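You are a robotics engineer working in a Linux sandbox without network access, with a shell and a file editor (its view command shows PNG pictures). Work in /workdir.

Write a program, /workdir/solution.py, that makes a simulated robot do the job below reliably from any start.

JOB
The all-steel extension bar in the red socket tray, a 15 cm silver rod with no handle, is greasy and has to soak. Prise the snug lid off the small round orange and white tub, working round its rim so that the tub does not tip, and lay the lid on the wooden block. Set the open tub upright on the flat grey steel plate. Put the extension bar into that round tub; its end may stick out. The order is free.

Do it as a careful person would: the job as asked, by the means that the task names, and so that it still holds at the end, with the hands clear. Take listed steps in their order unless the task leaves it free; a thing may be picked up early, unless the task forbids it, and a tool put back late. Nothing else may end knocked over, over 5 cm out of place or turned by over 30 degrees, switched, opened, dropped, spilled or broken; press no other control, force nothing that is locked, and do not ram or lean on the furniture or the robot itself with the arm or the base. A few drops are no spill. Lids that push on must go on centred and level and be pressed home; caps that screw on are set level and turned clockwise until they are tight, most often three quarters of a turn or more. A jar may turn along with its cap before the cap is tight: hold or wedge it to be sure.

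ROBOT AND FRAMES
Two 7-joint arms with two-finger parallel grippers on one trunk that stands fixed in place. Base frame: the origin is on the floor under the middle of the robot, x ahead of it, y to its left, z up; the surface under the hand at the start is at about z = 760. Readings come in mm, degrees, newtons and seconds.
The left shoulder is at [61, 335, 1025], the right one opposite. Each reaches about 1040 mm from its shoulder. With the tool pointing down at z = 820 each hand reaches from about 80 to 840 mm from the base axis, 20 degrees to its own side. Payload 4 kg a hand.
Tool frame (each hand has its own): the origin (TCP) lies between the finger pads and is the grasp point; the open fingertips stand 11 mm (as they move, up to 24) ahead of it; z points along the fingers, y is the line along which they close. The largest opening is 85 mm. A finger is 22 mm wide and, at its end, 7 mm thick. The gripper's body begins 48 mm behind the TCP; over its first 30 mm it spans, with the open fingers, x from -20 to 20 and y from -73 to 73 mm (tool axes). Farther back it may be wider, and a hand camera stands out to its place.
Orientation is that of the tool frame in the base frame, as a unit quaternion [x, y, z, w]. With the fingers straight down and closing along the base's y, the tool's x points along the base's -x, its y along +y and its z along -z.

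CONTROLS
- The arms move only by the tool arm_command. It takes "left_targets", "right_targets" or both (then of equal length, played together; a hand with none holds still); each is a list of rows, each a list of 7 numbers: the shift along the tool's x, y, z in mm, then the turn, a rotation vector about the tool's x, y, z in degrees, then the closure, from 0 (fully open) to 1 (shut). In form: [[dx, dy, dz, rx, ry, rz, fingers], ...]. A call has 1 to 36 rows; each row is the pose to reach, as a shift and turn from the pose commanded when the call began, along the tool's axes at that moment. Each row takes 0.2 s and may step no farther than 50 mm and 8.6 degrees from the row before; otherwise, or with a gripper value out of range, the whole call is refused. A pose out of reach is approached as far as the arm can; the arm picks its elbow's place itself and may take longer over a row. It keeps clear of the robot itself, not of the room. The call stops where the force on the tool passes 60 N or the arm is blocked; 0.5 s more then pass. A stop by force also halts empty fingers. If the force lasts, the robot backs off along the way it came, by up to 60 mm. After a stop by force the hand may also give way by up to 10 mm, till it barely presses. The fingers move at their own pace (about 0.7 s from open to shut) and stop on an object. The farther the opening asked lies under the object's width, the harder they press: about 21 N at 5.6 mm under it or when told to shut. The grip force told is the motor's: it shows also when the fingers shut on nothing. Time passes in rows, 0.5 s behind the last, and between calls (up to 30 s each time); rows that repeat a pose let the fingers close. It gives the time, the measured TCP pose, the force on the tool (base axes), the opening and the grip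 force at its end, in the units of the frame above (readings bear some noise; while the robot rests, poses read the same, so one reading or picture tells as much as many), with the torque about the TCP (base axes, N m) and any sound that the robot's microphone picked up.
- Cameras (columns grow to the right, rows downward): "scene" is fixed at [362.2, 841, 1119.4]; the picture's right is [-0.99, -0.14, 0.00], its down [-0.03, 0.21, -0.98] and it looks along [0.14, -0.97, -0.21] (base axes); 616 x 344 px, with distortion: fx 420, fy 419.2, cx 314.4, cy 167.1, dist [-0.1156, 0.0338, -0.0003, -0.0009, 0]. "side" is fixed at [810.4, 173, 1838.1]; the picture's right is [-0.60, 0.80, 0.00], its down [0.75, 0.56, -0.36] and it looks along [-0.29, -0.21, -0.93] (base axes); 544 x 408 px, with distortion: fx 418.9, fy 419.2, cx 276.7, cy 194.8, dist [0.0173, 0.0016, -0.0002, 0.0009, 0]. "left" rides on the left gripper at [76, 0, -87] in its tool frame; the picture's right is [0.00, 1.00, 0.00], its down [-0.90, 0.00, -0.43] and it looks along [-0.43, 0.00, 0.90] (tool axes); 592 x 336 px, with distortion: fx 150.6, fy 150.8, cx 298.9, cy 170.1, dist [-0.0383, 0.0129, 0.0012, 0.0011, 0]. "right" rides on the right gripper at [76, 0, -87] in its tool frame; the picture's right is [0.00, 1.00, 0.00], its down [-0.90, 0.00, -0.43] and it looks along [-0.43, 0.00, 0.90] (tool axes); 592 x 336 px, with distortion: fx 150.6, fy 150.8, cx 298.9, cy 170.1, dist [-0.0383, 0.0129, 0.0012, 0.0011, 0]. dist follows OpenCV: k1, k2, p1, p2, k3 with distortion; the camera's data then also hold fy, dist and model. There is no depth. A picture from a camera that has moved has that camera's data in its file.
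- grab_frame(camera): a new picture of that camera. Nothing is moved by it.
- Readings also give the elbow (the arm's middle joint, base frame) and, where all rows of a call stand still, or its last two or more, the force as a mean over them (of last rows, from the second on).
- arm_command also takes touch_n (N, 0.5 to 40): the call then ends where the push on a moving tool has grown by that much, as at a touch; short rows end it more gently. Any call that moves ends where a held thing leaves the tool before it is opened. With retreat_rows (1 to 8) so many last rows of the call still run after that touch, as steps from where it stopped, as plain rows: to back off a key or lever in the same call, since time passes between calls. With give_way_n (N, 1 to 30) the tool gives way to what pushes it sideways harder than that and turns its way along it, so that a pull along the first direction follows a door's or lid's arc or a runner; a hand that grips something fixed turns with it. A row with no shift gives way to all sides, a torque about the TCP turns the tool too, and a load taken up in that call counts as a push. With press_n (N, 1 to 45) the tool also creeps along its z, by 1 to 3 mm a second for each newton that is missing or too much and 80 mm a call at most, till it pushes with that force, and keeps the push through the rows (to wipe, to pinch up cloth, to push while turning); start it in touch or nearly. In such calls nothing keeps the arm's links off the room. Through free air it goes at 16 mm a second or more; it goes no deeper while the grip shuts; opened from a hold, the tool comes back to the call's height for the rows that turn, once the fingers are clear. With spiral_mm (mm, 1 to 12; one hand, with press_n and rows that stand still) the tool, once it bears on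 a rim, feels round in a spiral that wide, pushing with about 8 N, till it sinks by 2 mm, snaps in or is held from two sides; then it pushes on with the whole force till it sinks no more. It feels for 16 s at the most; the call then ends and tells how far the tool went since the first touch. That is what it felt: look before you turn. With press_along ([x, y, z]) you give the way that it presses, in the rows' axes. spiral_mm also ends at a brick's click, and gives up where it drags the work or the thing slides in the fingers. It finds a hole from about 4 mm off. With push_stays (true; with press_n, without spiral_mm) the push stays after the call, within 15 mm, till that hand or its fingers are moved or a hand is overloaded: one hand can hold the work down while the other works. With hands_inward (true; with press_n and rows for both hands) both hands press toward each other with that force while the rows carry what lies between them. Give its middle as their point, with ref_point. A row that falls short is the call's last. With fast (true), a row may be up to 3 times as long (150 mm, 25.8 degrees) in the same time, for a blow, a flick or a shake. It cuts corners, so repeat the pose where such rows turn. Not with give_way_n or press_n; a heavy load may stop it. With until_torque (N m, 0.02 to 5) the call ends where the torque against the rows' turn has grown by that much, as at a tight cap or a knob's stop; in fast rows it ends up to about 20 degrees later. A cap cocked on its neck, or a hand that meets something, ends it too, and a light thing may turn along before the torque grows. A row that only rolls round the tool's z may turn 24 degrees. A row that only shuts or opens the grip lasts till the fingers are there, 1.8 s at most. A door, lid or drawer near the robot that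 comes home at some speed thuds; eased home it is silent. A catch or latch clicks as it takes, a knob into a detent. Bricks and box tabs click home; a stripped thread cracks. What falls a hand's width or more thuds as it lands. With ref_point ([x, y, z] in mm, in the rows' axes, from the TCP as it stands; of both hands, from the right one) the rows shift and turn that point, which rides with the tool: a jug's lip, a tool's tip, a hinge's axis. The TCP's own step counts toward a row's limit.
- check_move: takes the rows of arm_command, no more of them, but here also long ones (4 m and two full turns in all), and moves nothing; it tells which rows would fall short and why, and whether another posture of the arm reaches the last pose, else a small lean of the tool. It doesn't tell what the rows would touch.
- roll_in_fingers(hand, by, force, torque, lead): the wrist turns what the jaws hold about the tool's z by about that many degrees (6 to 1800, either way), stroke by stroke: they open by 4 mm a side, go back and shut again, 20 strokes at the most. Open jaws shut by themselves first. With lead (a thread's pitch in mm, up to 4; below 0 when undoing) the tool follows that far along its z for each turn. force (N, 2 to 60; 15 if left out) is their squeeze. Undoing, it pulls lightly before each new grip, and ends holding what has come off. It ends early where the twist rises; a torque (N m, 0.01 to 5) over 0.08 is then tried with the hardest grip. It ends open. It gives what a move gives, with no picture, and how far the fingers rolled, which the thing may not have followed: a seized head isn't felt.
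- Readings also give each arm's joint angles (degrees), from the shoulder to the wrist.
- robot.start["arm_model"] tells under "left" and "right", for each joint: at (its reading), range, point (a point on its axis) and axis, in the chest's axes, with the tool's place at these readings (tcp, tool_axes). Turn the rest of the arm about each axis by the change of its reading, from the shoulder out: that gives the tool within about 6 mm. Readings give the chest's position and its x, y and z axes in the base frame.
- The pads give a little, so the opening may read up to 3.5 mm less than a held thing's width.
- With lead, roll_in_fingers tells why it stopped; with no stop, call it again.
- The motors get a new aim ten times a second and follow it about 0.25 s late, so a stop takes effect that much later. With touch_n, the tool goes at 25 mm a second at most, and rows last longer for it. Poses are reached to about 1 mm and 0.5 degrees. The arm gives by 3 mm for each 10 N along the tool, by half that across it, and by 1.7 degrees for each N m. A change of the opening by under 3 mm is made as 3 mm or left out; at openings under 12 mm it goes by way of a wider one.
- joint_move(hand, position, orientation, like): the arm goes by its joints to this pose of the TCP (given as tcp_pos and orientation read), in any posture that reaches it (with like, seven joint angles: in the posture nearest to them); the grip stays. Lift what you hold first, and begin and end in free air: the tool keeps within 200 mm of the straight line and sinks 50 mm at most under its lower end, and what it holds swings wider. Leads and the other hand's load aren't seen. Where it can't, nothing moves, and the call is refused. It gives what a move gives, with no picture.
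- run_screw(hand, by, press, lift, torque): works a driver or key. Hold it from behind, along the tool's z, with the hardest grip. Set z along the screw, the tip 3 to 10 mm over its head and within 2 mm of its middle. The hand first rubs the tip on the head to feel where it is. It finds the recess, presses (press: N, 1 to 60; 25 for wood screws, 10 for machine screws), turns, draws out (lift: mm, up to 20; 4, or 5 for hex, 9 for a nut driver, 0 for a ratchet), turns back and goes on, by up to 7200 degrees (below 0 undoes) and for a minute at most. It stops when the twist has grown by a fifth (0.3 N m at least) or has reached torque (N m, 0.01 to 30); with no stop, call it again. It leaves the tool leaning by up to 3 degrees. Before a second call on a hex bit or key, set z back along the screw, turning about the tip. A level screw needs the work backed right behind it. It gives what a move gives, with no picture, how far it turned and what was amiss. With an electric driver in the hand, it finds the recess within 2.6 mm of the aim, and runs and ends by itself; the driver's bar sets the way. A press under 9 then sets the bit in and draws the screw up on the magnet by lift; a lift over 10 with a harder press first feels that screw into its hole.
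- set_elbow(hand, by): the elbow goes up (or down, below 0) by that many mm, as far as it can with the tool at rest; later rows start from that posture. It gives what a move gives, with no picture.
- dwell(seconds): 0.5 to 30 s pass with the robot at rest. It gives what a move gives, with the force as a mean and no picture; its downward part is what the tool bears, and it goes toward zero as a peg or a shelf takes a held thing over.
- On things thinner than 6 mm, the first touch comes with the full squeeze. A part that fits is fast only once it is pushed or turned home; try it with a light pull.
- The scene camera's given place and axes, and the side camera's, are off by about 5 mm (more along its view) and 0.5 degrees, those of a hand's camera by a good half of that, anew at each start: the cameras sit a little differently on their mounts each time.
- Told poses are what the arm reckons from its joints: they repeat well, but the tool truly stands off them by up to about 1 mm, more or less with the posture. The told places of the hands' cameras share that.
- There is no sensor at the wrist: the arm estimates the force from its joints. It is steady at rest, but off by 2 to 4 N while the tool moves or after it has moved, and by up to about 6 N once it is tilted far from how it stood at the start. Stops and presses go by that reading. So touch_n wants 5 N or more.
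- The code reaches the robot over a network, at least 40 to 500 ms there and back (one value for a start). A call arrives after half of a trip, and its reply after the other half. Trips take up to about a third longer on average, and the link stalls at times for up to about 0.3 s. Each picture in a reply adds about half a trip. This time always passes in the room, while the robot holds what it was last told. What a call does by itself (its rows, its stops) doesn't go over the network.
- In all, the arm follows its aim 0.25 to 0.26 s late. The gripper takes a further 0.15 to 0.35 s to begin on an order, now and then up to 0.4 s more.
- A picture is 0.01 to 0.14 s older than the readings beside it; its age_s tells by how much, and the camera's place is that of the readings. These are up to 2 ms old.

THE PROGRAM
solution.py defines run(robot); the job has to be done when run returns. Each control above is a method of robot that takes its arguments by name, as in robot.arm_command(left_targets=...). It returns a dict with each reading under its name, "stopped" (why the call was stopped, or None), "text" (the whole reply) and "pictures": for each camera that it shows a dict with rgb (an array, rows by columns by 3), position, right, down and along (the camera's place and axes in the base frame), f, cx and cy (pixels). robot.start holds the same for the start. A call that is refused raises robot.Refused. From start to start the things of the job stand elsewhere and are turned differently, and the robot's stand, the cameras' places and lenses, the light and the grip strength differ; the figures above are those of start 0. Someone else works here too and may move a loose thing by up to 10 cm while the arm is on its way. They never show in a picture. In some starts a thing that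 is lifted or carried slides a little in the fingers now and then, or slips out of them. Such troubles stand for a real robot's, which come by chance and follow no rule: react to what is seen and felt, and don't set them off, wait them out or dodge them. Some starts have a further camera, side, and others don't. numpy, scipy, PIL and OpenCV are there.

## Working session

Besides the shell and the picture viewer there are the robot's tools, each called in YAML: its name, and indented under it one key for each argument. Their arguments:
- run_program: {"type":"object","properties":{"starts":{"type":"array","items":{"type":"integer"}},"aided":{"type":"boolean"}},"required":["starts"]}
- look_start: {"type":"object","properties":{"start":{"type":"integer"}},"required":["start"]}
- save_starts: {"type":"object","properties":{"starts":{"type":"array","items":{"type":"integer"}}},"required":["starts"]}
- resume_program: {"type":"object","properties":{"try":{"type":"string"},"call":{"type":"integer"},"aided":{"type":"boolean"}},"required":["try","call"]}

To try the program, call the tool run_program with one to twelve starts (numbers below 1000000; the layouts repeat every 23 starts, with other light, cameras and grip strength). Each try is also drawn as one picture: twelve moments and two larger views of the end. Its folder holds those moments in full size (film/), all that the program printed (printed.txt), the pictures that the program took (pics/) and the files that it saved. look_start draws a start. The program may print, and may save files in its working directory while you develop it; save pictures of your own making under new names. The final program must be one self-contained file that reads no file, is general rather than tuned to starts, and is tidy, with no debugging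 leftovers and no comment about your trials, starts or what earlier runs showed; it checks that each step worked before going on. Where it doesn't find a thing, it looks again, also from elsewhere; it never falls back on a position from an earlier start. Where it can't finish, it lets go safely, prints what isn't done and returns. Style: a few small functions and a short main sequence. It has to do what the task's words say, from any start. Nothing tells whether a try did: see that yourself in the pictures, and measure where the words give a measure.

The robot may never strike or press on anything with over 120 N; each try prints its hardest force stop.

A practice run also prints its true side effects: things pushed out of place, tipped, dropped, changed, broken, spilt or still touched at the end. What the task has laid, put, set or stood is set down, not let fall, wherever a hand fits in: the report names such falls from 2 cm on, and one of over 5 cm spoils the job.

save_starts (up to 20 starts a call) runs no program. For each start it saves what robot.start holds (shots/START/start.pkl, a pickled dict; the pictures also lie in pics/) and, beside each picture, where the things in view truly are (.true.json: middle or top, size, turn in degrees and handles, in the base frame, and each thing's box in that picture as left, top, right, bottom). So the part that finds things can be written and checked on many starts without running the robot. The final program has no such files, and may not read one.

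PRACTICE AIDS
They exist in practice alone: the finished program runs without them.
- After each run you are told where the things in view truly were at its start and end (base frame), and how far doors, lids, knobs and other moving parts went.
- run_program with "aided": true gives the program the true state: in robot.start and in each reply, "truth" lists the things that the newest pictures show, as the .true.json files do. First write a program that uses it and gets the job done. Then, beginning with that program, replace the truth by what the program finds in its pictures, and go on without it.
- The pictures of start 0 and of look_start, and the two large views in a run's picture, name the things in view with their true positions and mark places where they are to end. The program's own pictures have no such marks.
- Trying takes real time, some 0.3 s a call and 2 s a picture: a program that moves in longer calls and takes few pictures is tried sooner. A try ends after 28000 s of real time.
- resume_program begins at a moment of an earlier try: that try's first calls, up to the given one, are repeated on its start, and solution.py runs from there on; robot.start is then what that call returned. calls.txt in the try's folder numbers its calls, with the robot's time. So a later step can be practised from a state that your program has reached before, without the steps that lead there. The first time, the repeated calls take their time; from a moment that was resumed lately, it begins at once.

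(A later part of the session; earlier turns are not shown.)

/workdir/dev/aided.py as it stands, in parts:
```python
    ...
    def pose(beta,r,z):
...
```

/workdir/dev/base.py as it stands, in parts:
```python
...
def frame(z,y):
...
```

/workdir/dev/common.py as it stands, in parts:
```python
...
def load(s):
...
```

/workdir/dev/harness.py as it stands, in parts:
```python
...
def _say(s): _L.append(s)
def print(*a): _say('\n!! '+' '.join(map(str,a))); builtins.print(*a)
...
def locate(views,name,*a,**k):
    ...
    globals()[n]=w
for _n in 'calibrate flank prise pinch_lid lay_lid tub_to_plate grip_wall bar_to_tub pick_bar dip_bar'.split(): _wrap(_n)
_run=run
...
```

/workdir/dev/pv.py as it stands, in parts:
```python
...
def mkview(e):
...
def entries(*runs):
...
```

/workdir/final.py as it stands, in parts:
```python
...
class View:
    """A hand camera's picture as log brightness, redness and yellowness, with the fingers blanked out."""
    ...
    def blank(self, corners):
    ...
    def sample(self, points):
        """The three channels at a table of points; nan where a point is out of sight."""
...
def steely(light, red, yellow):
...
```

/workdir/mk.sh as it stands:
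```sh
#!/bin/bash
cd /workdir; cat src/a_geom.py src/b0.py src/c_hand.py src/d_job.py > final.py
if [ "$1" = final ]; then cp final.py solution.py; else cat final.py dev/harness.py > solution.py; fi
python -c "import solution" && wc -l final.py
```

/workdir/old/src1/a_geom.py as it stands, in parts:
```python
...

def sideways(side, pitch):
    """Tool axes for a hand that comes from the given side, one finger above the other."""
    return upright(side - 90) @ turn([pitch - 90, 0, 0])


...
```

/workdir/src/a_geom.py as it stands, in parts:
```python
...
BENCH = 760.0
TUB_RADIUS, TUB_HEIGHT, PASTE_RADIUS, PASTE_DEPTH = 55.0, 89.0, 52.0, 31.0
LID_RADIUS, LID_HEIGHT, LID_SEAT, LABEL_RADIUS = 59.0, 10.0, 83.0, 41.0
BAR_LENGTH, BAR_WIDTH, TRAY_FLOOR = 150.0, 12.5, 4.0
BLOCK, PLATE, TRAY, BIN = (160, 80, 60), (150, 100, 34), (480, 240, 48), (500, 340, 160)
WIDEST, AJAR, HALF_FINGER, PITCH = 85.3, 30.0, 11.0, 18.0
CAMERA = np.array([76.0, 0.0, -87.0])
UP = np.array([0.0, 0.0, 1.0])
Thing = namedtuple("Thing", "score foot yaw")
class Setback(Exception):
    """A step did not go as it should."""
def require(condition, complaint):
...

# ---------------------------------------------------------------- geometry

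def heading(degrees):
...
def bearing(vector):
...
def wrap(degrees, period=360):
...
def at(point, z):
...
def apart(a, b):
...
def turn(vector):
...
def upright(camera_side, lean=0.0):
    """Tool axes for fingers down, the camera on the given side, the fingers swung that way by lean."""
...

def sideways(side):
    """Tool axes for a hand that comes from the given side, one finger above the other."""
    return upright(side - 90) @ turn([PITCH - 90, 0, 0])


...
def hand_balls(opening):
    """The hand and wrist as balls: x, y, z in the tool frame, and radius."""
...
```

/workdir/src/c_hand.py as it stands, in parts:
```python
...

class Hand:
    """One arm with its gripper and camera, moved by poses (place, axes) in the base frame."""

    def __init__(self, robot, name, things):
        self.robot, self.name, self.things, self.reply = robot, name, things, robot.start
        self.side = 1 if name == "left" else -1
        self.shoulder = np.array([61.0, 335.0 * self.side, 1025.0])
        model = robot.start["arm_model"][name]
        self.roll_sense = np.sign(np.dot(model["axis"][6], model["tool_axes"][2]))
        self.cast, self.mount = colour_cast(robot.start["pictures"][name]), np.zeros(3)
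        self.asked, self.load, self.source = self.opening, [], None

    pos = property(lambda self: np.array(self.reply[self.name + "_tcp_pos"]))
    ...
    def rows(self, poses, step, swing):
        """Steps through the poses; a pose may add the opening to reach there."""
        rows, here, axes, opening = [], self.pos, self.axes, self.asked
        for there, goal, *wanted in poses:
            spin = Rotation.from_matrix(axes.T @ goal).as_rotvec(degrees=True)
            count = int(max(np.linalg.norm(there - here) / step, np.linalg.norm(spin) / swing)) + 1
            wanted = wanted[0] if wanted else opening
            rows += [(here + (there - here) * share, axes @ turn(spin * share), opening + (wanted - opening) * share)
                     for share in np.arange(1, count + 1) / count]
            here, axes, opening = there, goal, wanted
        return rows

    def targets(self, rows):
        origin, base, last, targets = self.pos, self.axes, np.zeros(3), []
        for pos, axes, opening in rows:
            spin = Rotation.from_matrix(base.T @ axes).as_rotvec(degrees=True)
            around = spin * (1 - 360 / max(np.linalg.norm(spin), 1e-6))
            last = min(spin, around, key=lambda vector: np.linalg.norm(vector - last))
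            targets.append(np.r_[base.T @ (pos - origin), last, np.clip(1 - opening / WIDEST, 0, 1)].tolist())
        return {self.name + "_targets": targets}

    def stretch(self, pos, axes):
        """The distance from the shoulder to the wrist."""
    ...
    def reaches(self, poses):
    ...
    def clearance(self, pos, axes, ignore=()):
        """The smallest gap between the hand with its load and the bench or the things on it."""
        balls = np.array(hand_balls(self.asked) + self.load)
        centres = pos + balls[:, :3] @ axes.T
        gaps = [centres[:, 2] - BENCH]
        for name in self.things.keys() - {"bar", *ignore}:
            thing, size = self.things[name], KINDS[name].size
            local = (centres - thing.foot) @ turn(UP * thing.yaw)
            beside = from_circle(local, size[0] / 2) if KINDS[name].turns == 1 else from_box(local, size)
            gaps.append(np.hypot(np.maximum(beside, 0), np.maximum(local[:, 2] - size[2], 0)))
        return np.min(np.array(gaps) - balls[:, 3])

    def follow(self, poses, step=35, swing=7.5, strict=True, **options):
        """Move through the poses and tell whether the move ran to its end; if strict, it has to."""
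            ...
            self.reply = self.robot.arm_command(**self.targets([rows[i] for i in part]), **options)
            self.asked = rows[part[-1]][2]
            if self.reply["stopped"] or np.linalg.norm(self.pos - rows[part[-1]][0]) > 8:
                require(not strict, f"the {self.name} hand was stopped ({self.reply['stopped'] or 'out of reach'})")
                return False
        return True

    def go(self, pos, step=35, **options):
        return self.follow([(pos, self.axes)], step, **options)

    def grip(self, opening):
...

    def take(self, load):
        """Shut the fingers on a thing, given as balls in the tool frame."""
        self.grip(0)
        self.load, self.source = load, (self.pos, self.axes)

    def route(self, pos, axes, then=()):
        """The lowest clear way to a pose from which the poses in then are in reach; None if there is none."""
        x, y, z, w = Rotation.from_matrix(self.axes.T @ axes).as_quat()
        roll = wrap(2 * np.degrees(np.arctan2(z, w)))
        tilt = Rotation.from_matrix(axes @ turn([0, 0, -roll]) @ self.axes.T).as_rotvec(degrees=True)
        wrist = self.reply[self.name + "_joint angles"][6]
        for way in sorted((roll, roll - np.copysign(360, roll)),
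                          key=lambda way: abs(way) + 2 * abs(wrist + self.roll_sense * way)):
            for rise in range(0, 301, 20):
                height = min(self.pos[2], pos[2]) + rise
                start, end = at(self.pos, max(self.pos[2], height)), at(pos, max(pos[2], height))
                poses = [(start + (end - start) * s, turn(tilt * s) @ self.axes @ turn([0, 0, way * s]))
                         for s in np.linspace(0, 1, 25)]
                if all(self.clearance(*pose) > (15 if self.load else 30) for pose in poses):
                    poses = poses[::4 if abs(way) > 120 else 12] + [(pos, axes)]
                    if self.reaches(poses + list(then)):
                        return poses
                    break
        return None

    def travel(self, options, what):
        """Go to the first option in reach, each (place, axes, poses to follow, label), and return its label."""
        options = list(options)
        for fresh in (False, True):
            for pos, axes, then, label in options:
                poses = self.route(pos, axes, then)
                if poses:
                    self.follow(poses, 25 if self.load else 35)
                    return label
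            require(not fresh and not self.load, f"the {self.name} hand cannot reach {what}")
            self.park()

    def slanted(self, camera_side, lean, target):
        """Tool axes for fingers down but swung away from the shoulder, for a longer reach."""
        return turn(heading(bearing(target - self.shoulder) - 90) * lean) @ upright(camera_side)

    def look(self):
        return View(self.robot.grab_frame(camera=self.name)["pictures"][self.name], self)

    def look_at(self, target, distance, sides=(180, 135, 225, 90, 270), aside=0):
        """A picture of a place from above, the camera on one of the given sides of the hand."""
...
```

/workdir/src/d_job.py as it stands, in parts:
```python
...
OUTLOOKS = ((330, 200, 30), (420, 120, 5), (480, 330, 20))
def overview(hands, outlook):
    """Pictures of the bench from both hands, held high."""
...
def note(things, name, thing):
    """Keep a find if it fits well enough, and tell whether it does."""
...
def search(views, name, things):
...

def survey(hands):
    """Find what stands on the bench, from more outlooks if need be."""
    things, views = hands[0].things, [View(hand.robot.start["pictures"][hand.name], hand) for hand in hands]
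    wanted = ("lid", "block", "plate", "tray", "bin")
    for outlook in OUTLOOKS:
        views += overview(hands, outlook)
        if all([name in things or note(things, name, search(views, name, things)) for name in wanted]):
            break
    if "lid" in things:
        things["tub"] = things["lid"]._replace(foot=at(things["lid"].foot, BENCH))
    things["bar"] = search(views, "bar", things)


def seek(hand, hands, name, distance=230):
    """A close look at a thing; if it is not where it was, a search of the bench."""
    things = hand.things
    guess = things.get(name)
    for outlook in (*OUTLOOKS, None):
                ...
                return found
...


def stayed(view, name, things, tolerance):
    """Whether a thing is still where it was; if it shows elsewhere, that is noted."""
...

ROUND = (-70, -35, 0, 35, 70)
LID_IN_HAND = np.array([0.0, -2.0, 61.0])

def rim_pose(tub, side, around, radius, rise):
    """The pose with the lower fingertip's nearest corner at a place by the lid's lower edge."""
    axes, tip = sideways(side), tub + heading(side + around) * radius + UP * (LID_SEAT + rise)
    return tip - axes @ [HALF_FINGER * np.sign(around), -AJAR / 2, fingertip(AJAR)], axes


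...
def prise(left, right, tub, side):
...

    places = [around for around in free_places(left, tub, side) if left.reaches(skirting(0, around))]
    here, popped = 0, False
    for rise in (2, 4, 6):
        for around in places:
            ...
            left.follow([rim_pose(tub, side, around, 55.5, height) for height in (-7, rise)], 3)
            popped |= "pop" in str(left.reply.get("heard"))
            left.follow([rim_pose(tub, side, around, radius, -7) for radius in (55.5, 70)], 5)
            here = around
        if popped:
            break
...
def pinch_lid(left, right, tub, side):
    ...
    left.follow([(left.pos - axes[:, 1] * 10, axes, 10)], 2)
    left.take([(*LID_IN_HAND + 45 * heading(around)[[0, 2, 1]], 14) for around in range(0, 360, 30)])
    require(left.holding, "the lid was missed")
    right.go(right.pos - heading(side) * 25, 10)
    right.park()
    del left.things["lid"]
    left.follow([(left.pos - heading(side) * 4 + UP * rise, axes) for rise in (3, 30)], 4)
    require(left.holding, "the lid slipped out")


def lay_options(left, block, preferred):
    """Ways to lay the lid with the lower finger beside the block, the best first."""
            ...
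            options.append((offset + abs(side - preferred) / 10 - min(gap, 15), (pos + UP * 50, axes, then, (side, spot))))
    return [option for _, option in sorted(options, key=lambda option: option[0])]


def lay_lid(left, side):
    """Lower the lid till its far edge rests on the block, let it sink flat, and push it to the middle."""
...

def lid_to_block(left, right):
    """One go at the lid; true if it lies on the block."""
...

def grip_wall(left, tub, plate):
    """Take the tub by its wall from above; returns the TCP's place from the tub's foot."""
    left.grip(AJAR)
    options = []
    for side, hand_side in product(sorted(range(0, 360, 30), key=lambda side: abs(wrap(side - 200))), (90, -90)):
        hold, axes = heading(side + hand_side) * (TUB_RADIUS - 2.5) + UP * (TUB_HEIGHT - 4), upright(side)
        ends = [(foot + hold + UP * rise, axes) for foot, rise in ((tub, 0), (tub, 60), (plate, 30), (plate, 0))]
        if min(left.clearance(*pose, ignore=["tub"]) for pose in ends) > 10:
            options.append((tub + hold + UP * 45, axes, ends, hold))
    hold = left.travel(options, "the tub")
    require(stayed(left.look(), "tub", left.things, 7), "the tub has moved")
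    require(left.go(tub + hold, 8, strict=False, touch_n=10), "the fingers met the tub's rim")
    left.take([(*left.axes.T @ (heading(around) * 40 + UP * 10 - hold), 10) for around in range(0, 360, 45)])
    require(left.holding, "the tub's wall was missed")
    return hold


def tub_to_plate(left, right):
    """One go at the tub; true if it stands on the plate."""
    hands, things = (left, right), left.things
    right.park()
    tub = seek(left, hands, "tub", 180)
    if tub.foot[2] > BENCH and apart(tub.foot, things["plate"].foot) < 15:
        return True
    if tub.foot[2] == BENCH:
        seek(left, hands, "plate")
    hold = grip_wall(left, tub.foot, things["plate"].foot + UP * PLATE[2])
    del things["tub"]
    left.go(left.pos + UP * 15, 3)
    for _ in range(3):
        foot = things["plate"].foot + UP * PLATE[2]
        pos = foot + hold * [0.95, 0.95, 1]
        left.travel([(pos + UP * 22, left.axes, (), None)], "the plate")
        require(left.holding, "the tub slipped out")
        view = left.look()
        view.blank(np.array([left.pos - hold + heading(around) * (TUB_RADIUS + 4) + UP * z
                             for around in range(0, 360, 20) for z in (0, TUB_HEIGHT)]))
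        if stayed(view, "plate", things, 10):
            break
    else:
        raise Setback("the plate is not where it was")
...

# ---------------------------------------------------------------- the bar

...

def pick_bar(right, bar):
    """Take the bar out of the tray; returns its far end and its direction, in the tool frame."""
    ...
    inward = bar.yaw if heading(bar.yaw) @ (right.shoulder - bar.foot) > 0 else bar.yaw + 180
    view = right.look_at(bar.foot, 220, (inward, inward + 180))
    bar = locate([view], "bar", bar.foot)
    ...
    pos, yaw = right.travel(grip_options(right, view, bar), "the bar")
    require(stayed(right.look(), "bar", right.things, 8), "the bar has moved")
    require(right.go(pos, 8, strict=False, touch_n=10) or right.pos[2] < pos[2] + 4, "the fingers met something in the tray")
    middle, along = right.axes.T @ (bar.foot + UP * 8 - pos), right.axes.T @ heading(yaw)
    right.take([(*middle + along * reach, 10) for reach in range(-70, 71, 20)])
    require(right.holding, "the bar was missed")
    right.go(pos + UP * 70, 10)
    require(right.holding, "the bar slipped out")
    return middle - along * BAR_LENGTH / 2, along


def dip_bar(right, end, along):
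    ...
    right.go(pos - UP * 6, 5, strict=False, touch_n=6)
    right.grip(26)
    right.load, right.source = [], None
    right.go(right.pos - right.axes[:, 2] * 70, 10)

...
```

View /workdir/v/a.png

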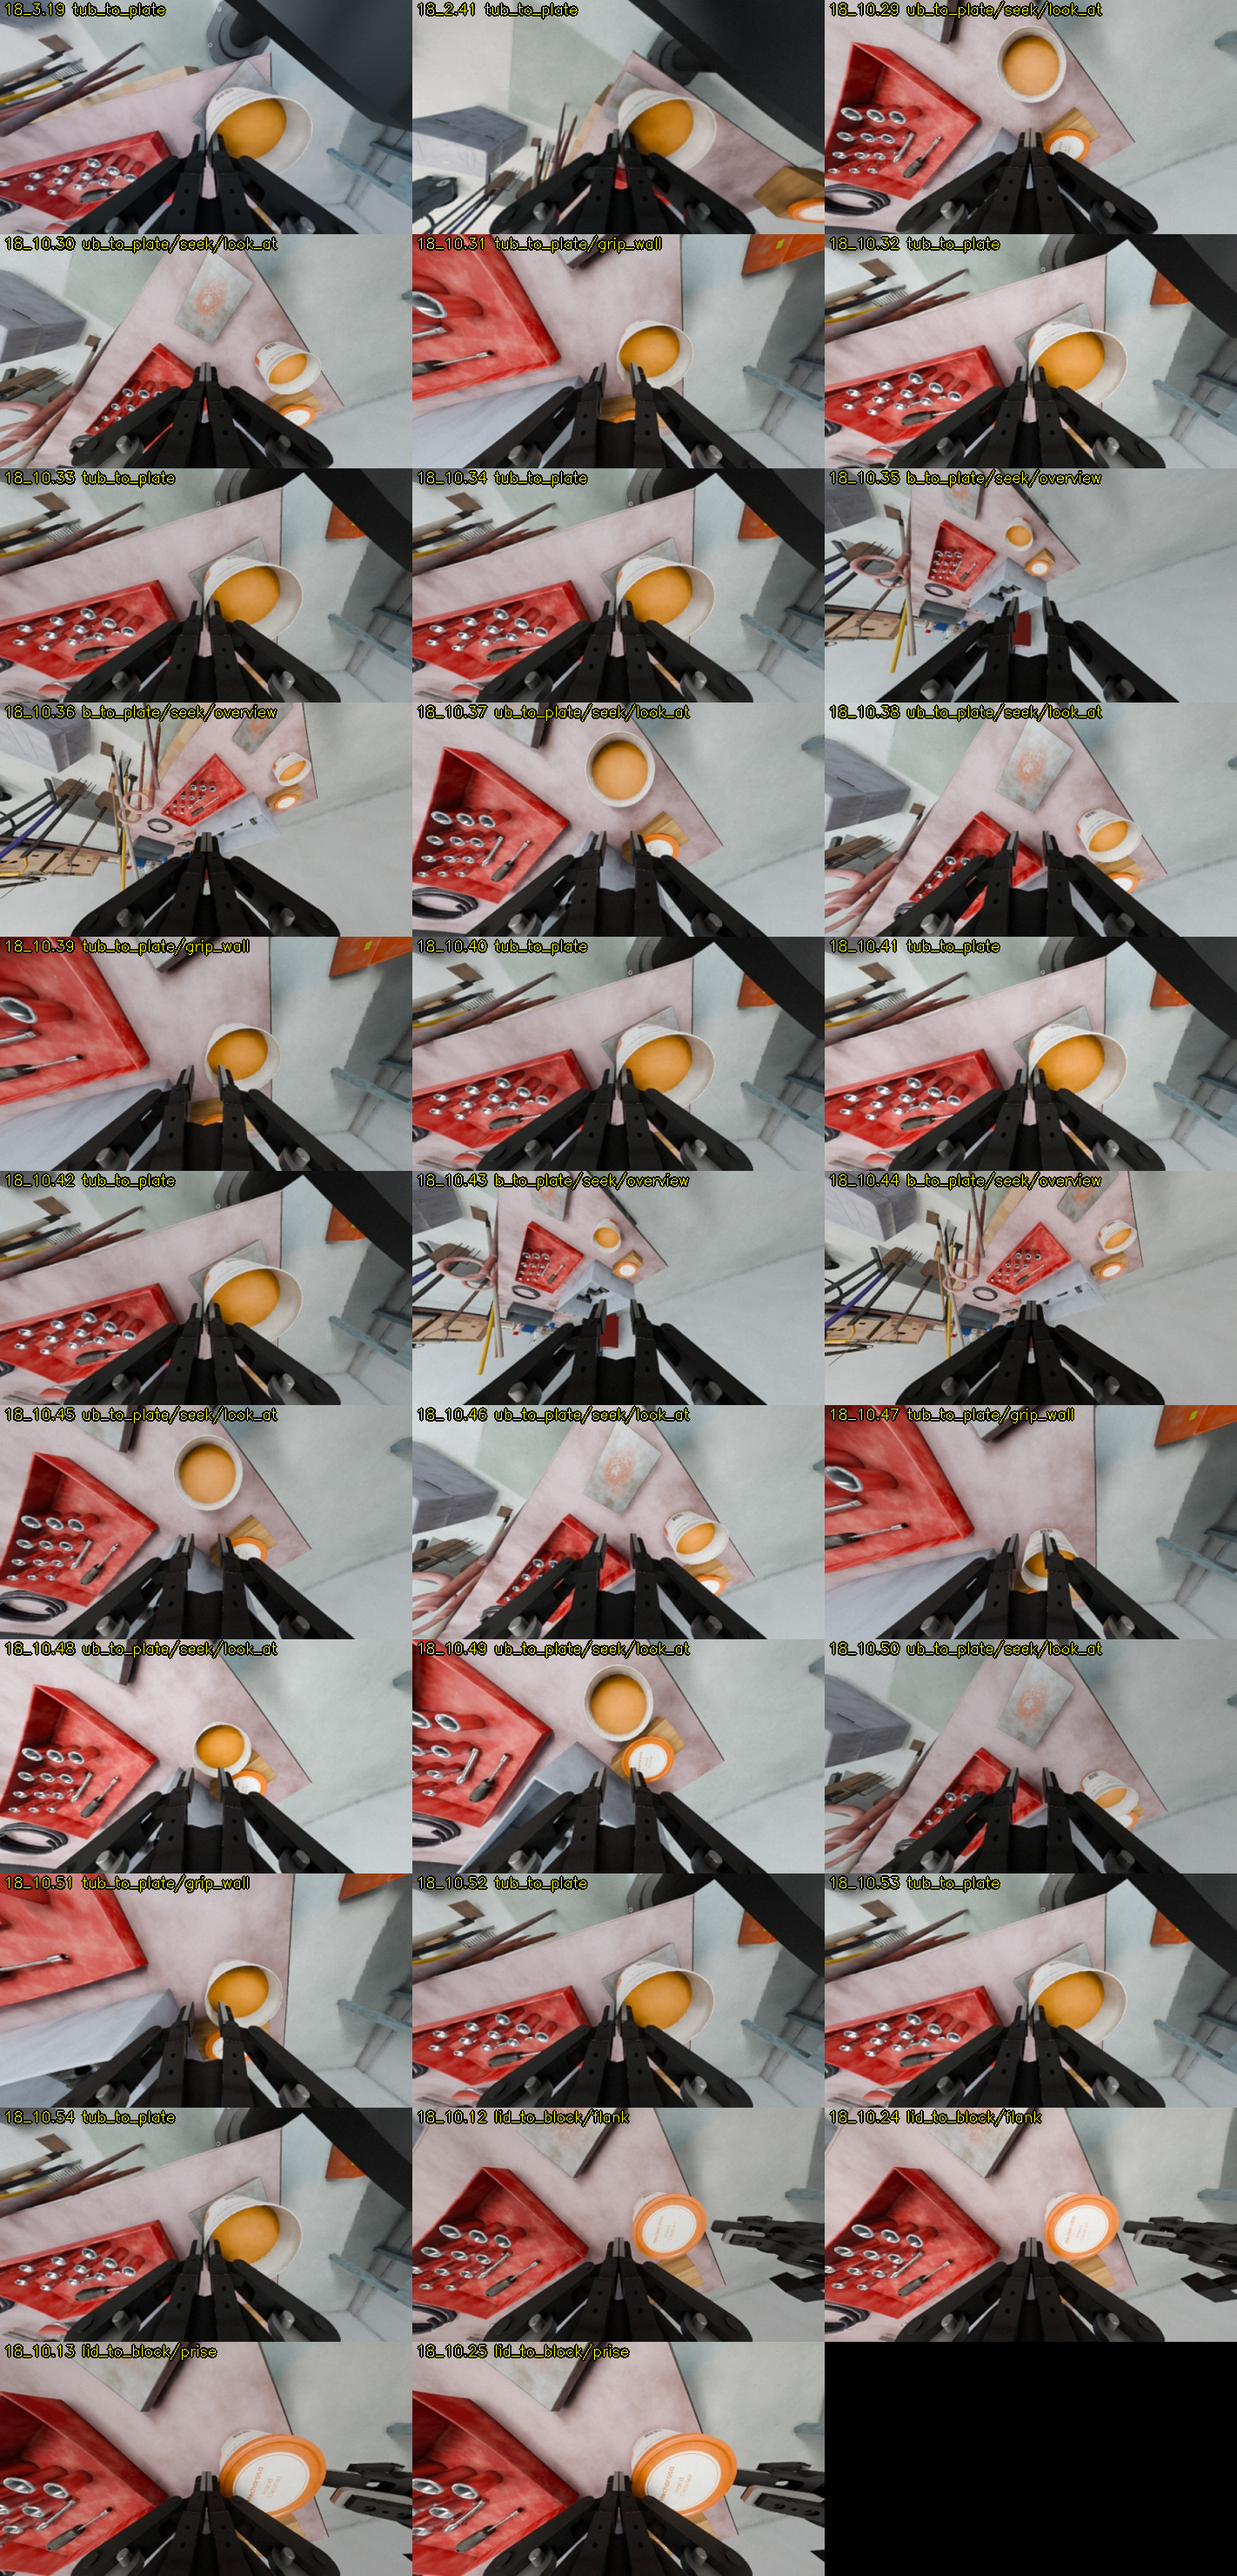

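```bash
cd /workdir && python - <<'EOF'
import sys; sys.path.insert(0,'dev'); from sub import sub
sub('a','WIDEST, AJAR, HALF_FINGER, PITCH = 85.3, 30.0, 11.0, 18.0','WIDEST, AJAR, HALF_FINGER = 85.3, 30.0, 11.0')
sub('a','def sideways(side):','def sideways(side, pitch):')
sub('a','turn([PITCH - 90','turn([pitch - 90')
# hand
sub('c','''        self.asked, self.load, self.source = self.opening, [], None
''','''        self.aim, self.asked, self.heard = (self.pos, self.axes), self.opening, ""
        self.load = None
''')
sub('c','''class Hand:''','''# What a hand carries: its name, its shape as balls in the tool frame, and the pose it was taken from.
Load = namedtuple("Load", "name balls source")


class Hand:''')
sub('c','rows, here, axes, opening = [], self.pos, self.axes, self.asked','rows, (here, axes), opening = [], self.aim, self.asked')
sub('c','origin, base, last, targets = self.pos, self.axes, np.zeros(3), []','(origin, base), last, targets = self.aim, np.zeros(3), []')
sub('c','''        balls = np.array(hand_balls(self.asked) + self.load)
''','''        balls = np.array(hand_balls(self.asked) + (self.load.balls if self.load else []))
''')
sub('c','''{"bar", *ignore}:''','''{"bar", self.load and self.load.name, *ignore}:''')
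sub('c','''            self.asked = rows[part[-1]][2]
            if self.reply["stopped"] or np.linalg.norm(self.pos - rows[part[-1]][0]) > 8:
''','''            pos, axes, self.asked = rows[part[-1]]
            arrived = not self.reply["stopped"] and np.linalg.norm(self.pos - pos) < 8
            self.aim = (pos, axes) if arrived and self.load else (self.pos, self.axes)
            self.heard += str(self.reply.get("heard") or "")
            if not arrived:
''')
sub('c','self.follow([(pos, self.axes)], step, **options)','self.follow([(pos, self.aim[1])], step, **options)')
sub('c','''    def take(self, load):
        """Shut the fingers on a thing, given as balls in the tool frame."""
        self.grip(0)
        self.load, self.source = load, (self.pos, self.axes)
''','''    def take(self, name, balls):
        self.grip(0)
        require(self.holding, f"the {name} was missed")
        self.load = Load(name, balls, self.aim)

    def release(self, opening):
        self.grip(opening)
        self.aim, self.load = (self.pos, self.axes), None
''')
sub('c','''                require(not strict, f"the {self.name} hand was stopped ({self.reply['stopped'] or 'out of reach'})")
                return False
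        return True
''','''                break
        if strict:
            require(arrived, f"the {self.name} hand was stopped ({self.reply['stopped'] or 'out of reach'})")
            require(self.holding or not self.load, f"the {self.name} hand lost what it held")
        return arrived
''')
s=open('src/c_hand.py').read()
a=s.index('    def route('); 
s=s[:a]+'''    def route(self, pos, axes, then=()):
        """The lowest clear way to a pose from which the poses in then are in reach; None if there is none."""
        here, now = self.aim
        x, y, z, w = Rotation.from_matrix(now.T @ axes).as_quat()
        roll = wrap(2 * np.degrees(np.arctan2(z, w)))
        tilt = Rotation.from_matrix(axes @ turn([0, 0, -roll]) @ now.T).as_rotvec(degrees=True)
        wrist = self.reply[self.name + "_joint angles"][6]
        for way in sorted((roll, roll - np.copysign(360, roll)),
                          key=lambda way: abs(way) + 2 * abs(wrist + self.roll_sense * way)):
            for height in min(here[2], pos[2]) + np.arange(0, 301, 15) if abs(way) < 330 else []:
                start, end = at(here, max(here[2], height)), at(pos, max(pos[2], height))
                poses = [(start + (end - start) * s, turn(tilt * s) @ now @ turn([0, 0, way * s]))
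                         for s in np.linspace(0, 1, 25)]
                if all(self.clearance(*pose) > (15 if self.load else 30) for pose in poses):
                    poses = poses[::4 if abs(way) > 120 else 12] + [(pos, axes)]
                    if self.reaches(poses + list(then)):
                        return poses
                    break
        return None

    def travel(self, options, what):
        """Go to the first option in reach, each (place, axes, poses to follow, label), and return its label."""
        options = [option for option in options if 240 < self.stretch(*option[:2]) < 740]
        for parked in (False, True):
            for pos, axes, then, label in options if parked or self.load else options[:4]:
                poses = self.route(pos, axes, then)
                if poses:
                    self.follow(poses, 25 if self.load else 35)
                    return label
            require(not parked and not self.load, f"the {self.name} hand cannot reach {what}")
            self.park()

    def slanted(self, camera_side, lean, target):
        """Tool axes for fingers down but swung away from the shoulder, for a longer reach."""
        return turn(heading(bearing(target - self.shoulder) - 90) * lean) @ upright(camera_side)

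    def look(self):
        return View(self.robot.grab_frame(camera=self.name)["pictures"][self.name], self)

    def look_at(self, target, distance, sides=(180, 135, 225, 90, 270), aside=0):
        """A picture of a place from above, the camera on one of the given sides of the hand."""
        poses = (self.slanted(side, lean, target) for lean in (0, 12, 24, 36) for side in sides)
        self.travel(((target - axes @ (CAMERA + [0, aside, distance]), axes, (), None) for axes in poses),
                    "a place to look from")
        return self.look()

    def park(self):
        """Rise and go aside, into the posture of the start."""
        home = np.array([340.0, 400.0 * self.side, BENCH + 400])
        if np.linalg.norm(self.pos - home) > 10:
            inward = (home - self.pos) * [0.25, 0.25, 0]
            self.follow([(at(self.pos, max(self.pos[2], BENCH + 150)), self.axes),
                         (at(self.pos + inward, max(self.pos[2], BENCH + 290)), self.axes)], strict=False)
            self.reply = self.robot.joint_move(
                hand=self.name, position=home.tolist(), like=self.robot.start[self.name + "_joint angles"],
                orientation=Rotation.from_matrix(upright(180 + 20 * self.side)).as_quat().tolist())
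            self.aim = self.pos, self.axes

    def let_go(self):
        """Set down what is held where it came from, and draw the hand back."""
        if self.load and self.holding:
            pos, axes = self.load.source
            self.follow(self.route(pos + UP * 30, axes) or [self.aim], 20, strict=False)
            self.go(at(self.aim[0], pos[2]), 5, strict=False, touch_n=14)
        elif self.load:
            lost = self.things[self.load.name]
            middle = self.pos + self.axes @ np.mean(self.load.balls, axis=0)[:3]
            self.things[self.load.name] = lost._replace(foot=at(middle, lost.foot[2]))
        if self.load:
            self.release(AJAR)
        if self.clearance(*self.aim) < 30:
            self.go(self.pos - self.axes[:, 2] * 50, 10, strict=False)
'''
open('src/c_hand.py','w').write(s)

s=open('src/d_job.py').read()
a=s.index('def survey('); b=s.index('def seek(')
s=s[:a]+'''def survey(hands):
    """Find what stands on the bench, from more outlooks if need be."""
    things, finds = hands[0].things, {}
    views = [View(hand.robot.start["pictures"][hand.name], hand) for hand in hands]
    for outlook in OUTLOOKS:
        views += overview(hands, outlook)
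        for name in ("lid", "block", "plate", "tray", "bin"):
            if name not in things:
                finds[name] = search(views, name, things)
                note(things, name, finds[name])
        if len(things) == len(finds):
            break
    things.update({name: finds[name] for name in ("lid", "block", "plate")}, bar=search(views, "bar", things),
                  tub=finds["lid"]._replace(foot=at(finds["lid"].foot, BENCH)))


'''+s[b:]
a=s.index('def lay_options('); b=s.index('def lid_to_block(')
s=s[:a]+'''def lay_poses(block, side):
    """Poses that touch the lid's far edge on the block, let it sink on the lower finger, and draw that out."""
    axes, out = sideways(side, LAY_PITCH), heading(side)
    hinge = block.foot + UP * BLOCK[2] - out * LID_RADIUS
    rest = axes @ [0, -LAY_OPENING / 2, LID_IN_HAND[2] - LID_RADIUS]
    sinking = [hinge + 2 * LID_RADIUS * (out * np.cos(tilt) + UP * np.sin(tilt)) - rest
               for tilt in np.radians(np.linspace(LAY_PITCH + 2, 10.5, 4))]
    touch = sinking[0] - axes[:, 1] * (LAY_OPENING - LID_HEIGHT) / 2
    return [(touch, axes)] + [(pos, axes, LAY_OPENING) for pos in (*sinking, sinking[-1] + out * 40)]


def lay_lid(left):
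    for _ in range(3):
        block = left.things["block"]
        sides = sorted(range(0, 260, 10), key=lambda side: abs(side - bearing(-left.axes[:, 2]) - 30))
        ways = [lay_poses(block, side) for side in sides]
        poses = left.travel(((way[0][0] + UP * 30, way[0][1], way, way) for way in ways
                             if min(left.clearance(*pose[:2], ignore=["block"]) for pose in way) > 6), "the block")
        if stayed(left.look(), "block", left.things, 8):
            break
    else:
        raise Setback("the block is not where it was")
    left.follow(poses[:1], 5)
    left.load = None
    left.things["lid"] = Thing(1, block.foot + UP * BLOCK[2], 0)
    left.follow(poses[1:], 4)


'''+s[b:]
a=s.index('def grip_wall('); b=s.index('# ---------------------------------------------------------------- the bar')
s=s[:a]+'''def grip_wall(left, tub, plate):
    """Take the tub by its wall, the camera free to see the plate; returns the TCP's place from the tub's foot."""
    left.grip(AJAR)
    options, onward = [], bearing(plate - tub)
    for side, corner in product(range(0, 360, 30), (90, -90)):
        hold, axes = heading(side + corner) * (TUB_RADIUS - 2.5) + UP * (TUB_HEIGHT - 4), upright(side)
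        ends = [(foot + hold + UP * rise, axes) for foot, rise in ((tub, 0), (tub, 60), (plate, 30), (plate, 0))]
        if min(left.clearance(*pose, ignore=["tub"]) for pose in ends) > 10:
            cost = abs(wrap(side + corner / 3 - onward)) + abs(wrap(side - 230))
            options.append((cost, (tub + hold + UP * 45, axes, ends, hold)))
    hold = left.travel(cheapest_first(options), "the tub")
    require(stayed(left.look(), "tub", left.things, 7), "the tub has moved")
    require(left.go(tub + hold, 8, strict=False, touch_n=10), "the fingers met the tub's rim")
    left.take("tub", [(*left.axes.T @ (heading(around) * 40 + UP * 5 - hold), 10) for around in range(0, 360, 45)])
    left.go(tub + hold + UP * 20, 3)
    return hold


def plate_past_tub(left, hold):
    """Where the plate shows beside the tub in the hand."""
    view = left.look()
    view.blank(np.array([left.pos - hold + heading(around) * (TUB_RADIUS + 4) + UP * z
                         for around in range(0, 360, 20) for z in (0, TUB_HEIGHT)]))
    return locate([view], "plate", left.things["plate"].foot)


def set_tub(left, hold):
    """Carry the tub low to the plate, with a look before and over it, and set it down."""
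    things, axes = left.things, left.aim[1]
    for gap in (130, 0, 0, 0):
        foot = things["plate"].foot + UP * PLATE[2]
        back = heading(bearing(left.pos - hold - foot)) * min(gap, apart(left.pos - hold, foot))
        left.travel([(foot + hold + back + UP * 23, axes, (), None)], "the plate")
        plate = plate_past_tub(left, hold)
        moved = apart(plate.foot, foot) > 10 and note(things, "plate", plate)
        if not moved and not gap:
            break
    left.go(foot + hold * [0.97, 0.97, 1] - UP, 2, strict=False, touch_n=14)
    require(left.holding and left.reply["left_contact_force"][2] > -5, "the plate does not bear the tub")
    left.release(AJAR)
    things["tub"] = Thing(1, foot, 0)
    left.go(left.pos + UP * 60, 10)


def tub_to_plate(left, right):
    """One go at the tub; true if it stands on the plate."""
    hands, things = (left, right), left.things
    right.park()
    tub = seek(left, hands, "tub", 180)
    if tub.foot[2] > BENCH and apart(tub.foot, things["plate"].foot) < 15:
        return True
    if tub.foot[2] == BENCH:
        seek(left, hands, "plate")
    set_tub(left, grip_wall(left, tub.foot, things["plate"].foot + UP * PLATE[2]))
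    return False


'''+s[b:]
open('src/d_job.py','w').write(s)
sub('d','''ROUND = (-70, -35, 0, 35, 70)
''','''ROUND, PRISE_PITCH, LAY_PITCH, LAY_OPENING = (-70, -35, 0, 35, 70), 18.0, 42.0, 40.0
''')
sub('d','sideways(side), tub +','sideways(side, PRISE_PITCH), tub +')
sub('d','''    here, popped = 0, False
''','''    here, left.heard = 0, ""
''')
sub('d','''            popped |= "pop" in str(left.reply.get("heard"))
''','')
sub('d','if popped:','if "pop" in left.heard:')
sub('d','''left.take([(*LID''','''left.take("lid", [(*LID''')
sub('d','''    require(left.holding, "the lid was missed")
''','')
sub('d','''    del left.things["lid"]
''','')
sub('d','''for rise in (3, 30)], 4)
    require(left.holding, "the lid slipped out")
''','''for rise in (3, 30)], 4)
''')
sub('d','lay_lid(left, side)','lay_lid(left)')
sub('d','''    return [option for _, option in sorted(options, key=lambda option: option[0])]''','''    return cheapest_first(options)''')
sub('d','''    right.take([(''','''    right.take("bar", [(''')
sub('d','''    require(right.holding, "the bar was missed")
''','')
sub('d','''    right.go(pos + UP * 70, 10)
    require(right.holding, "the bar slipped out")
''','''    right.go(pos + UP * 70, 10)
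''')
sub('d','''    require(right.holding, "the bar slipped out")
''','')
sub('d','''    right.grip(26)
    right.load, right.source = [], None
''','''    right.release(26)
''')
sub('a','''# ---------------------------------------------------------------- geometry
''','''def cheapest_first(costed):
    return [option for _, option in sorted(costed, key=lambda pair: pair[0])]


# ---------------------------------------------------------------- geometry
''')
sub('dev/harness.py',"lay_lid tub_to_plate grip_wall","lay_lid tub_to_plate grip_wall set_tub")
EOF
./mk.sh
```

```text
809 final.py
```

run_program:
  starts: [2,10]
  aided: true

```text
start 2: the program ran to its end; ended at 170 s after 93 calls; force stops 0; side effects: none; picture: runs/019_start2/film.png
truly, at the start (base frame, mm): lid middle [304.0, -48.0, 848.0], turned 106.0 degrees; oak bench block middle [320.0, 288.0, 790.0], turned 28.0 degrees; hand cleaner tub middle [304.0, -48.0, 805.0], turned 106.0 degrees; surface plate middle [333.0, -267.0, 777.0], turned -86.0 degrees; extension bar middle [790.0, -130.0, 773.0], turned -180.0 degrees; castor wheel middle [610.0, 220.0, 816.0], turned 89.0 degrees; drive socket middle [640.0, -153.0, 786.0], turned 90.0 degrees; grey tub middle [760.0, 220.0, 840.0], turned 90.0 degrees
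truly, at the end (base frame, mm): lid middle [370.0, 195.0, 765.0], turned 137.0 degrees; oak bench block middle [320.0, 288.0, 790.0], turned 28.0 degrees; hand cleaner tub middle [304.0, -47.0, 805.0], turned 106.0 degrees; surface plate middle [333.0, -267.0, 777.0], turned -86.0 degrees; extension bar middle [790.0, -130.0, 773.0], turned -180.0 degrees
Setback: the lid lies on the bench
Setback: the lid lies on the bench
Setback: the lid lies on the bench
Setback: the lid lies on the bench
Setback: the lid lies on the bench
Not done: the lid on the block, the tub on the plate, the bar in the tub

start 10: the program ran to its end; ended at 270 s after 164 calls; force stops 0; side effects: none; picture: runs/019_start10/film.png
truly, at the start (base frame, mm): lid middle [561.0, 149.0, 848.0], turned -175.0 degrees; oak bench block middle [738.0, 238.0, 790.0], turned 134.0 degrees; hand cleaner tub middle [561.0, 149.0, 805.0], turned -175.0 degrees; surface plate middle [423.0, -26.0, 777.0], turned -32.0 degrees; extension bar middle [785.0, -262.0, 773.0], turned 135.0 degrees; drive socket middle [663.0, -172.0, 786.0], turned 45.0 degrees; drive socket middle [658.0, -219.0, 786.0], turned 45.0 degrees; drive socket middle [654.0, -265.0, 786.0], turned 45.0 degrees; drive socket middle [726.0, -236.0, 785.0], turned 45.0 degrees; drive socket middle [722.0, -282.0, 785.0], turned 45.0 degrees
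truly, at the end (base frame, mm): lid middle [743.0, 233.0, 825.0], turned -146.0 degrees; oak bench block middle [738.0, 238.0, 790.0], turned 134.0 degrees; hand cleaner tub middle [423.0, -29.0, 839.0], turned -171.0 degrees; surface plate middle [423.0, -26.0, 777.0], turned -32.0 degrees; extension bar middle [409.0, -11.0, 861.0], turned 120.0 degrees
Setback: the fingers met something in the tray
Done.
```

```bash
cd /workdir && for d in runs/019_*; do echo "== $d"; sed -n '/<pinch_lid/,$p' $d/lines.txt | head -c 1800; done
```

```text
== runs/019_start10
<pinch_lid #67 107s> {lid 561,148,861 t14} {lid 561,145,889 t19} op 9.1 
<lay_lid #74 124s> {lid 752,223,895 t43} block14:0.79(-2,3) {lid 752,222,864 t43} {lid 743,233,825 t0} lid15:0.77(0,1^60) 
<tub_to_plate #83 143s> tub16:0.92(-2,-1^0) plate17:0.78(-1,-1) 
<grip_wall #89 150s> tub18:0.90(-1,1^0) {tub 561,144,819 t5} op 5.1 
<set_tub #96 160s> {tub 504,72,857 t5} plate19:0.75(-1,-2) {tub 425,-32,857 t5} plate20:0.31(-71,-60) {tub 424,-29,840 t2} 
<tub_to_plate #105 173s> tub21:0.89(-2,-1^34) 
<bar_to_tub #108 175s> tub22:0.90(-1,-1^34) bar24:0.61(3,-1) 
<pick_bar #117 189s> bar25:0.72(3,0) bar26:0.76(7,-5) {bar 785,-224,773 t0} [stop#127 stopped in row 9 (right hand): the force on the tool changed] 
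!! Setback: the fingers met something in the tray 
<bar_to_tub #128 212s> tub27:0.90(-1,-1^34) bar29:0.72(2,-1) bar30:0.72(2,-1) 
<pick_bar #138 222s> bar31:0.73(3,-1) bar32:0.75(7,-5) {bar 786,-224,844 t2} op 10.9 
<dip_bar #150 245s> {bar 492,-103,951 t2} tub33:0.90(-2,-1^34) {bar 409,-12,971 t52} {bar 409,-12,862 t52} 
<bar_to_tub #158 261s> tub34:0.88(-1,-1^34) 
!! Done. calls 164 checks 37
== runs/019_start2
<pinch_lid #60 101s> {lid 304,-49,861 t14} {lid 304,-51,887 t19} op 9.2 
<lay_lid #67 118s> {lid 327,269,895 t43} block14:0.92(0,3) {lid 327,270,865 t43} {lid 370,195,765 t0} lid15:0.86(-2,1^0) lid16:0.91(-1,0^0) 
!! Setback: the lid lies on the bench lid17:0.92(-1,0^0) 
!! Setback: the lid lies on the bench lid18:0.92(-1,0^0) 
!! Setback: the lid lies on the bench lid19:0.92(-1,0^0) 
!! Setback: the lid lies on the bench lid20:0.91(-1,0^0) 
!! Setback: the lid lies on the bench 
!! Not done: the lid on the block, the tub on the plate, the bar in the tub calls 93 checks 22
```

```bash
cd /workdir && sed -n 66,76p runs/019_start2/calls.txt | cut -c1-160; ls runs/019_start2 runs/019_start2/film; python dev/l2.py 3 0.9 - 19_2:14,15 19_10:25,26,29,32
```

```text
66 116.4 s joint_move
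67 118.9 s arm_command
68 119.1 s check_move
69 122.9 s arm_command
70 123.1 s grab_frame
71 125.7 s arm_command
72 132.9 s arm_command
73 133.1 s check_move
74 136.5 s arm_command
75 139.8 s arm_command
76 139.9 s grab_frame
runs/019_start2:
calls.txt
film
film.png
lines.txt
log2.pkl
pics
printed.txt
short.txt
solution.py

runs/019_start2/film:
00_0s.png
01_24s.png
02_36s.png
03_48s.png
04_64s.png
05_76s.png
06_88s.png
07_100s.png
08_114s.png
09_133s.png
10_148s.png
11_170s.png
```

View /workdir/v/a.png

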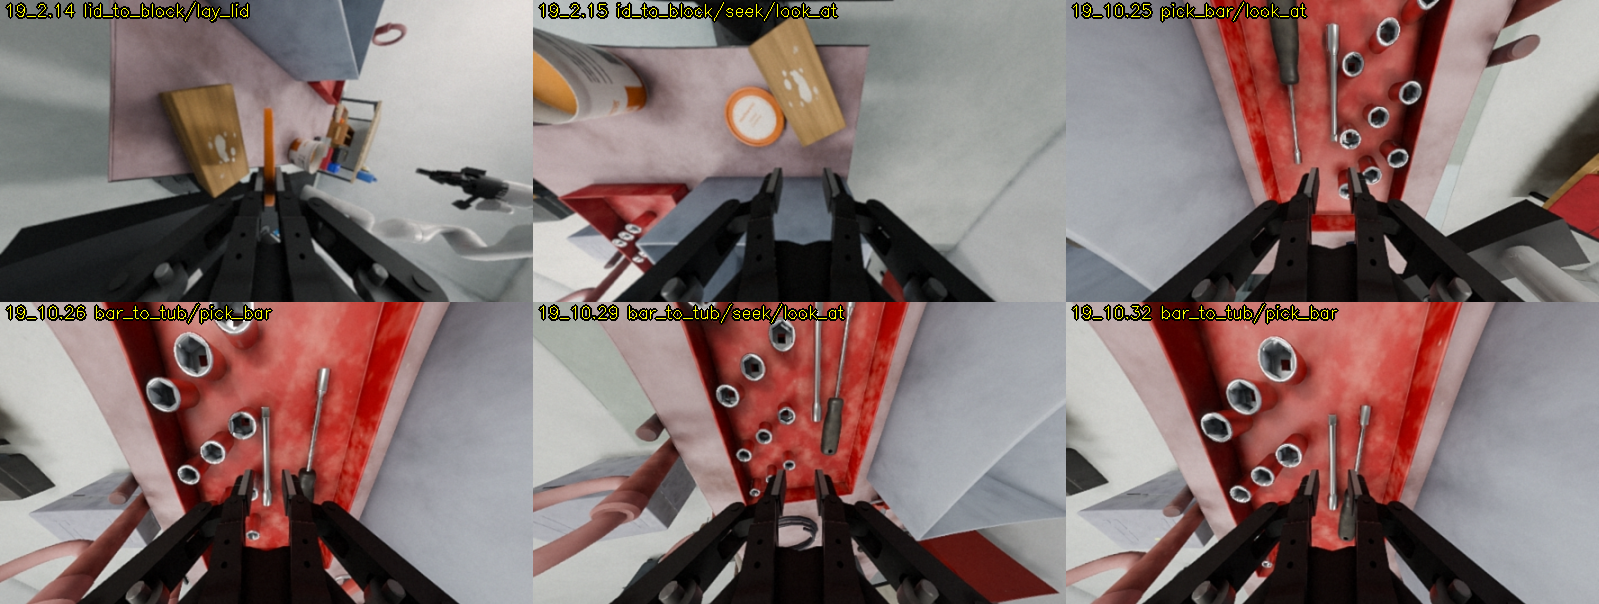

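```bash
cd /workdir && python - <<'EOF'
import sys; sys.path.insert(0,'dev'); from sub import sub
s=open('src/d_job.py').read()
a=s.index('def lay_poses('); b=s.index('def lid_to_block(')
s=s[:a]+'''def shortfall(block, side):
    """How far short of its place the lid's far edge must touch down to be well on the block."""
    room = np.min(np.array(BLOCK[:2]) / 2 / np.maximum(abs(heading(side - block.yaw)[:2]), 0.1))
    return max(LID_RADIUS + 12 - room, 0)


def lay_poses(block, side):
    """Poses that touch the lid's far edge on the block, let it sink on the lower finger, and draw that out."""
    axes, out, short = sideways(side, LAY_PITCH), heading(side), shortfall(block, side)
    hinge = block.foot + UP * BLOCK[2] - out * (LID_RADIUS - 6 - short)
    rest = axes @ [0, -LAY_OPENING / 2, LID_IN_HAND[2] - LID_RADIUS]
    path = [hinge + 2 * LID_RADIUS * (out * np.cos(tilt) + UP * np.sin(tilt)) - rest
            for tilt in np.radians(np.linspace(LAY_PITCH + 2, 10.5, 4))]
    path += [path[-1] - out * short, path[-1] + out * (40 - short)]
    touch = path[0] - axes[:, 1] * (LAY_OPENING - LID_HEIGHT) / 2
    return [(touch, axes)] + [(pos, axes, LAY_OPENING) for pos in path]


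def lay_lid(left):
    for _ in range(3):
        block = left.things["block"]
        sides = sorted(range(0, 260, 10), key=lambda side: abs(side - 130) + 5 * shortfall(block, side))
        ways = [lay_poses(block, side) for side in sides]
        poses = left.travel(((way[0][0] + UP * 30, way[0][1], way, way) for way in ways
                             if min(left.clearance(*pose[:2], ignore=["block"]) for pose in way) > 6), "the block")
        if stayed(left.look(), "block", left.things, 8):
            break
    else:
        raise Setback("the block is not where it was")
    left.follow(poses[:1], 5)
    require(stayed(left.look(), "block", left.things, 8), "the block has moved")
    left.load = None
    left.things["lid"] = Thing(1, block.foot + UP * BLOCK[2], 0)
    for p in poses[1:]:
        left.follow([p], 4)


'''+s[b:]
open('src/d_job.py','w').write(s)
sub('d','''    require(left.go(tub + hold, 8, strict=False, touch_n=10), "the fingers met the tub's rim")
''','''    require(left.go(tub + hold, 8, strict=False, touch_n=10), "the fingers met the tub's rim")
    require(stayed(left.look(), "tub", left.things, 9), "the tub has moved")
''')
sub('d','(inward, inward + 180))','(inward, inward + 20))')
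sub('d','"bar", right.things, 8)','"bar", right.things, 10)')
sub('d','''def pick_bar(''','''def overhang(view, middle, along):
    """How far from its supposed middle the held bar ends on the camera's side."""
    reach = np.arange(-10, 170, 2)
    across = np.cross(along, UP)
    shade = steely(*view.sample(middle + reach[:, None] * along + np.array([-13, -2, 2, 13])[:, None, None] * across))
    proud = np.nan_to_num(shade[1:3].mean(0) - np.minimum(shade[0], shade[3]) - 0.17, nan=0.01)
    return reach[np.argmax(np.cumsum(proud * (reach < 150)))]


def pick_bar(''')
EOF
./mk.sh; cat > dev/t8.py <<'EOF'
from pv import *
out=[]
for n,e in entries(15,16):
    if e['tag'] in('bar held','bar up') and e['opening']>5:
        v=mkview(e); t=e['T']['extension bar']; c=np.array(t['centre']); a=heading(t['yaw'])
        out.append('%s %s %s'%(n,e['tag'][4:],[int(overhang(v,c+a*d,a)+d) for d in (-20,0,20)]))
print(' | '.join(out))
EOF
cd dev; python t8.py
```

```text
828 final.py
15_1.33 held [74, 74, 74] | 15_1.34 up [74, 74, 74] | 15_10.33 held [72, 72, 72] | 15_10.34 up [72, 72, 72] | 15_7.33 held [72, 72, 72] | 15_7.34 up [72, 72, 72] | 16_24.33 held [76, 76, 76] | 16_24.34 up [76, 76, 76] | 16_30.32 held [78, 78, 78] | 16_30.33 up [78, 78, 78] | 16_47.33 held [76, 76, 76] | 16_47.34 up [76, 76, 76] | 16_53.33 held [76, 76, 76] | 16_53.34 up [74, 74, 74] | 16_76.32 held [76, 76, 76] | 16_76.33 up [76, 76, 76]
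```

```bash
cd /workdir && python - <<'EOF'
import sys; sys.path.insert(0,'dev'); from sub import sub
sub('d','''    return middle - along * BAR_LENGTH / 2, along
''','''    end = middle + along * (overhang(right.look(), right.pos + right.axes @ middle, heading(yaw)) - BAR_LENGTH)
    require(end @ along < -62, "the bar is held too near its lower end")
    return end, along
''')
open('dev/harness.py','a').write('''_oh=overhang
def overhang(*a):
    r=_oh(*a); _say('overhang %d'%r); return r
''')
EOF
./mk.sh; cat > dev/ll.sh <<'EOF'
#!/bin/bash
# ll.sh RUN [from-pattern] [maxchars]
for d in /workdir/runs/$(printf %03d $1)_*; do echo "== ${d##*/}"; sed -n "/${2:-.}/,\$p" $d/lines.txt | tr '\n' ' ' | sed 's/  */ /g; s/0\.\([0-9][0-9]\)(/\1(/g' | head -c ${3:-1600}; echo; done
EOF
chmod +x dev/ll.sh
```

```text
830 final.py
```

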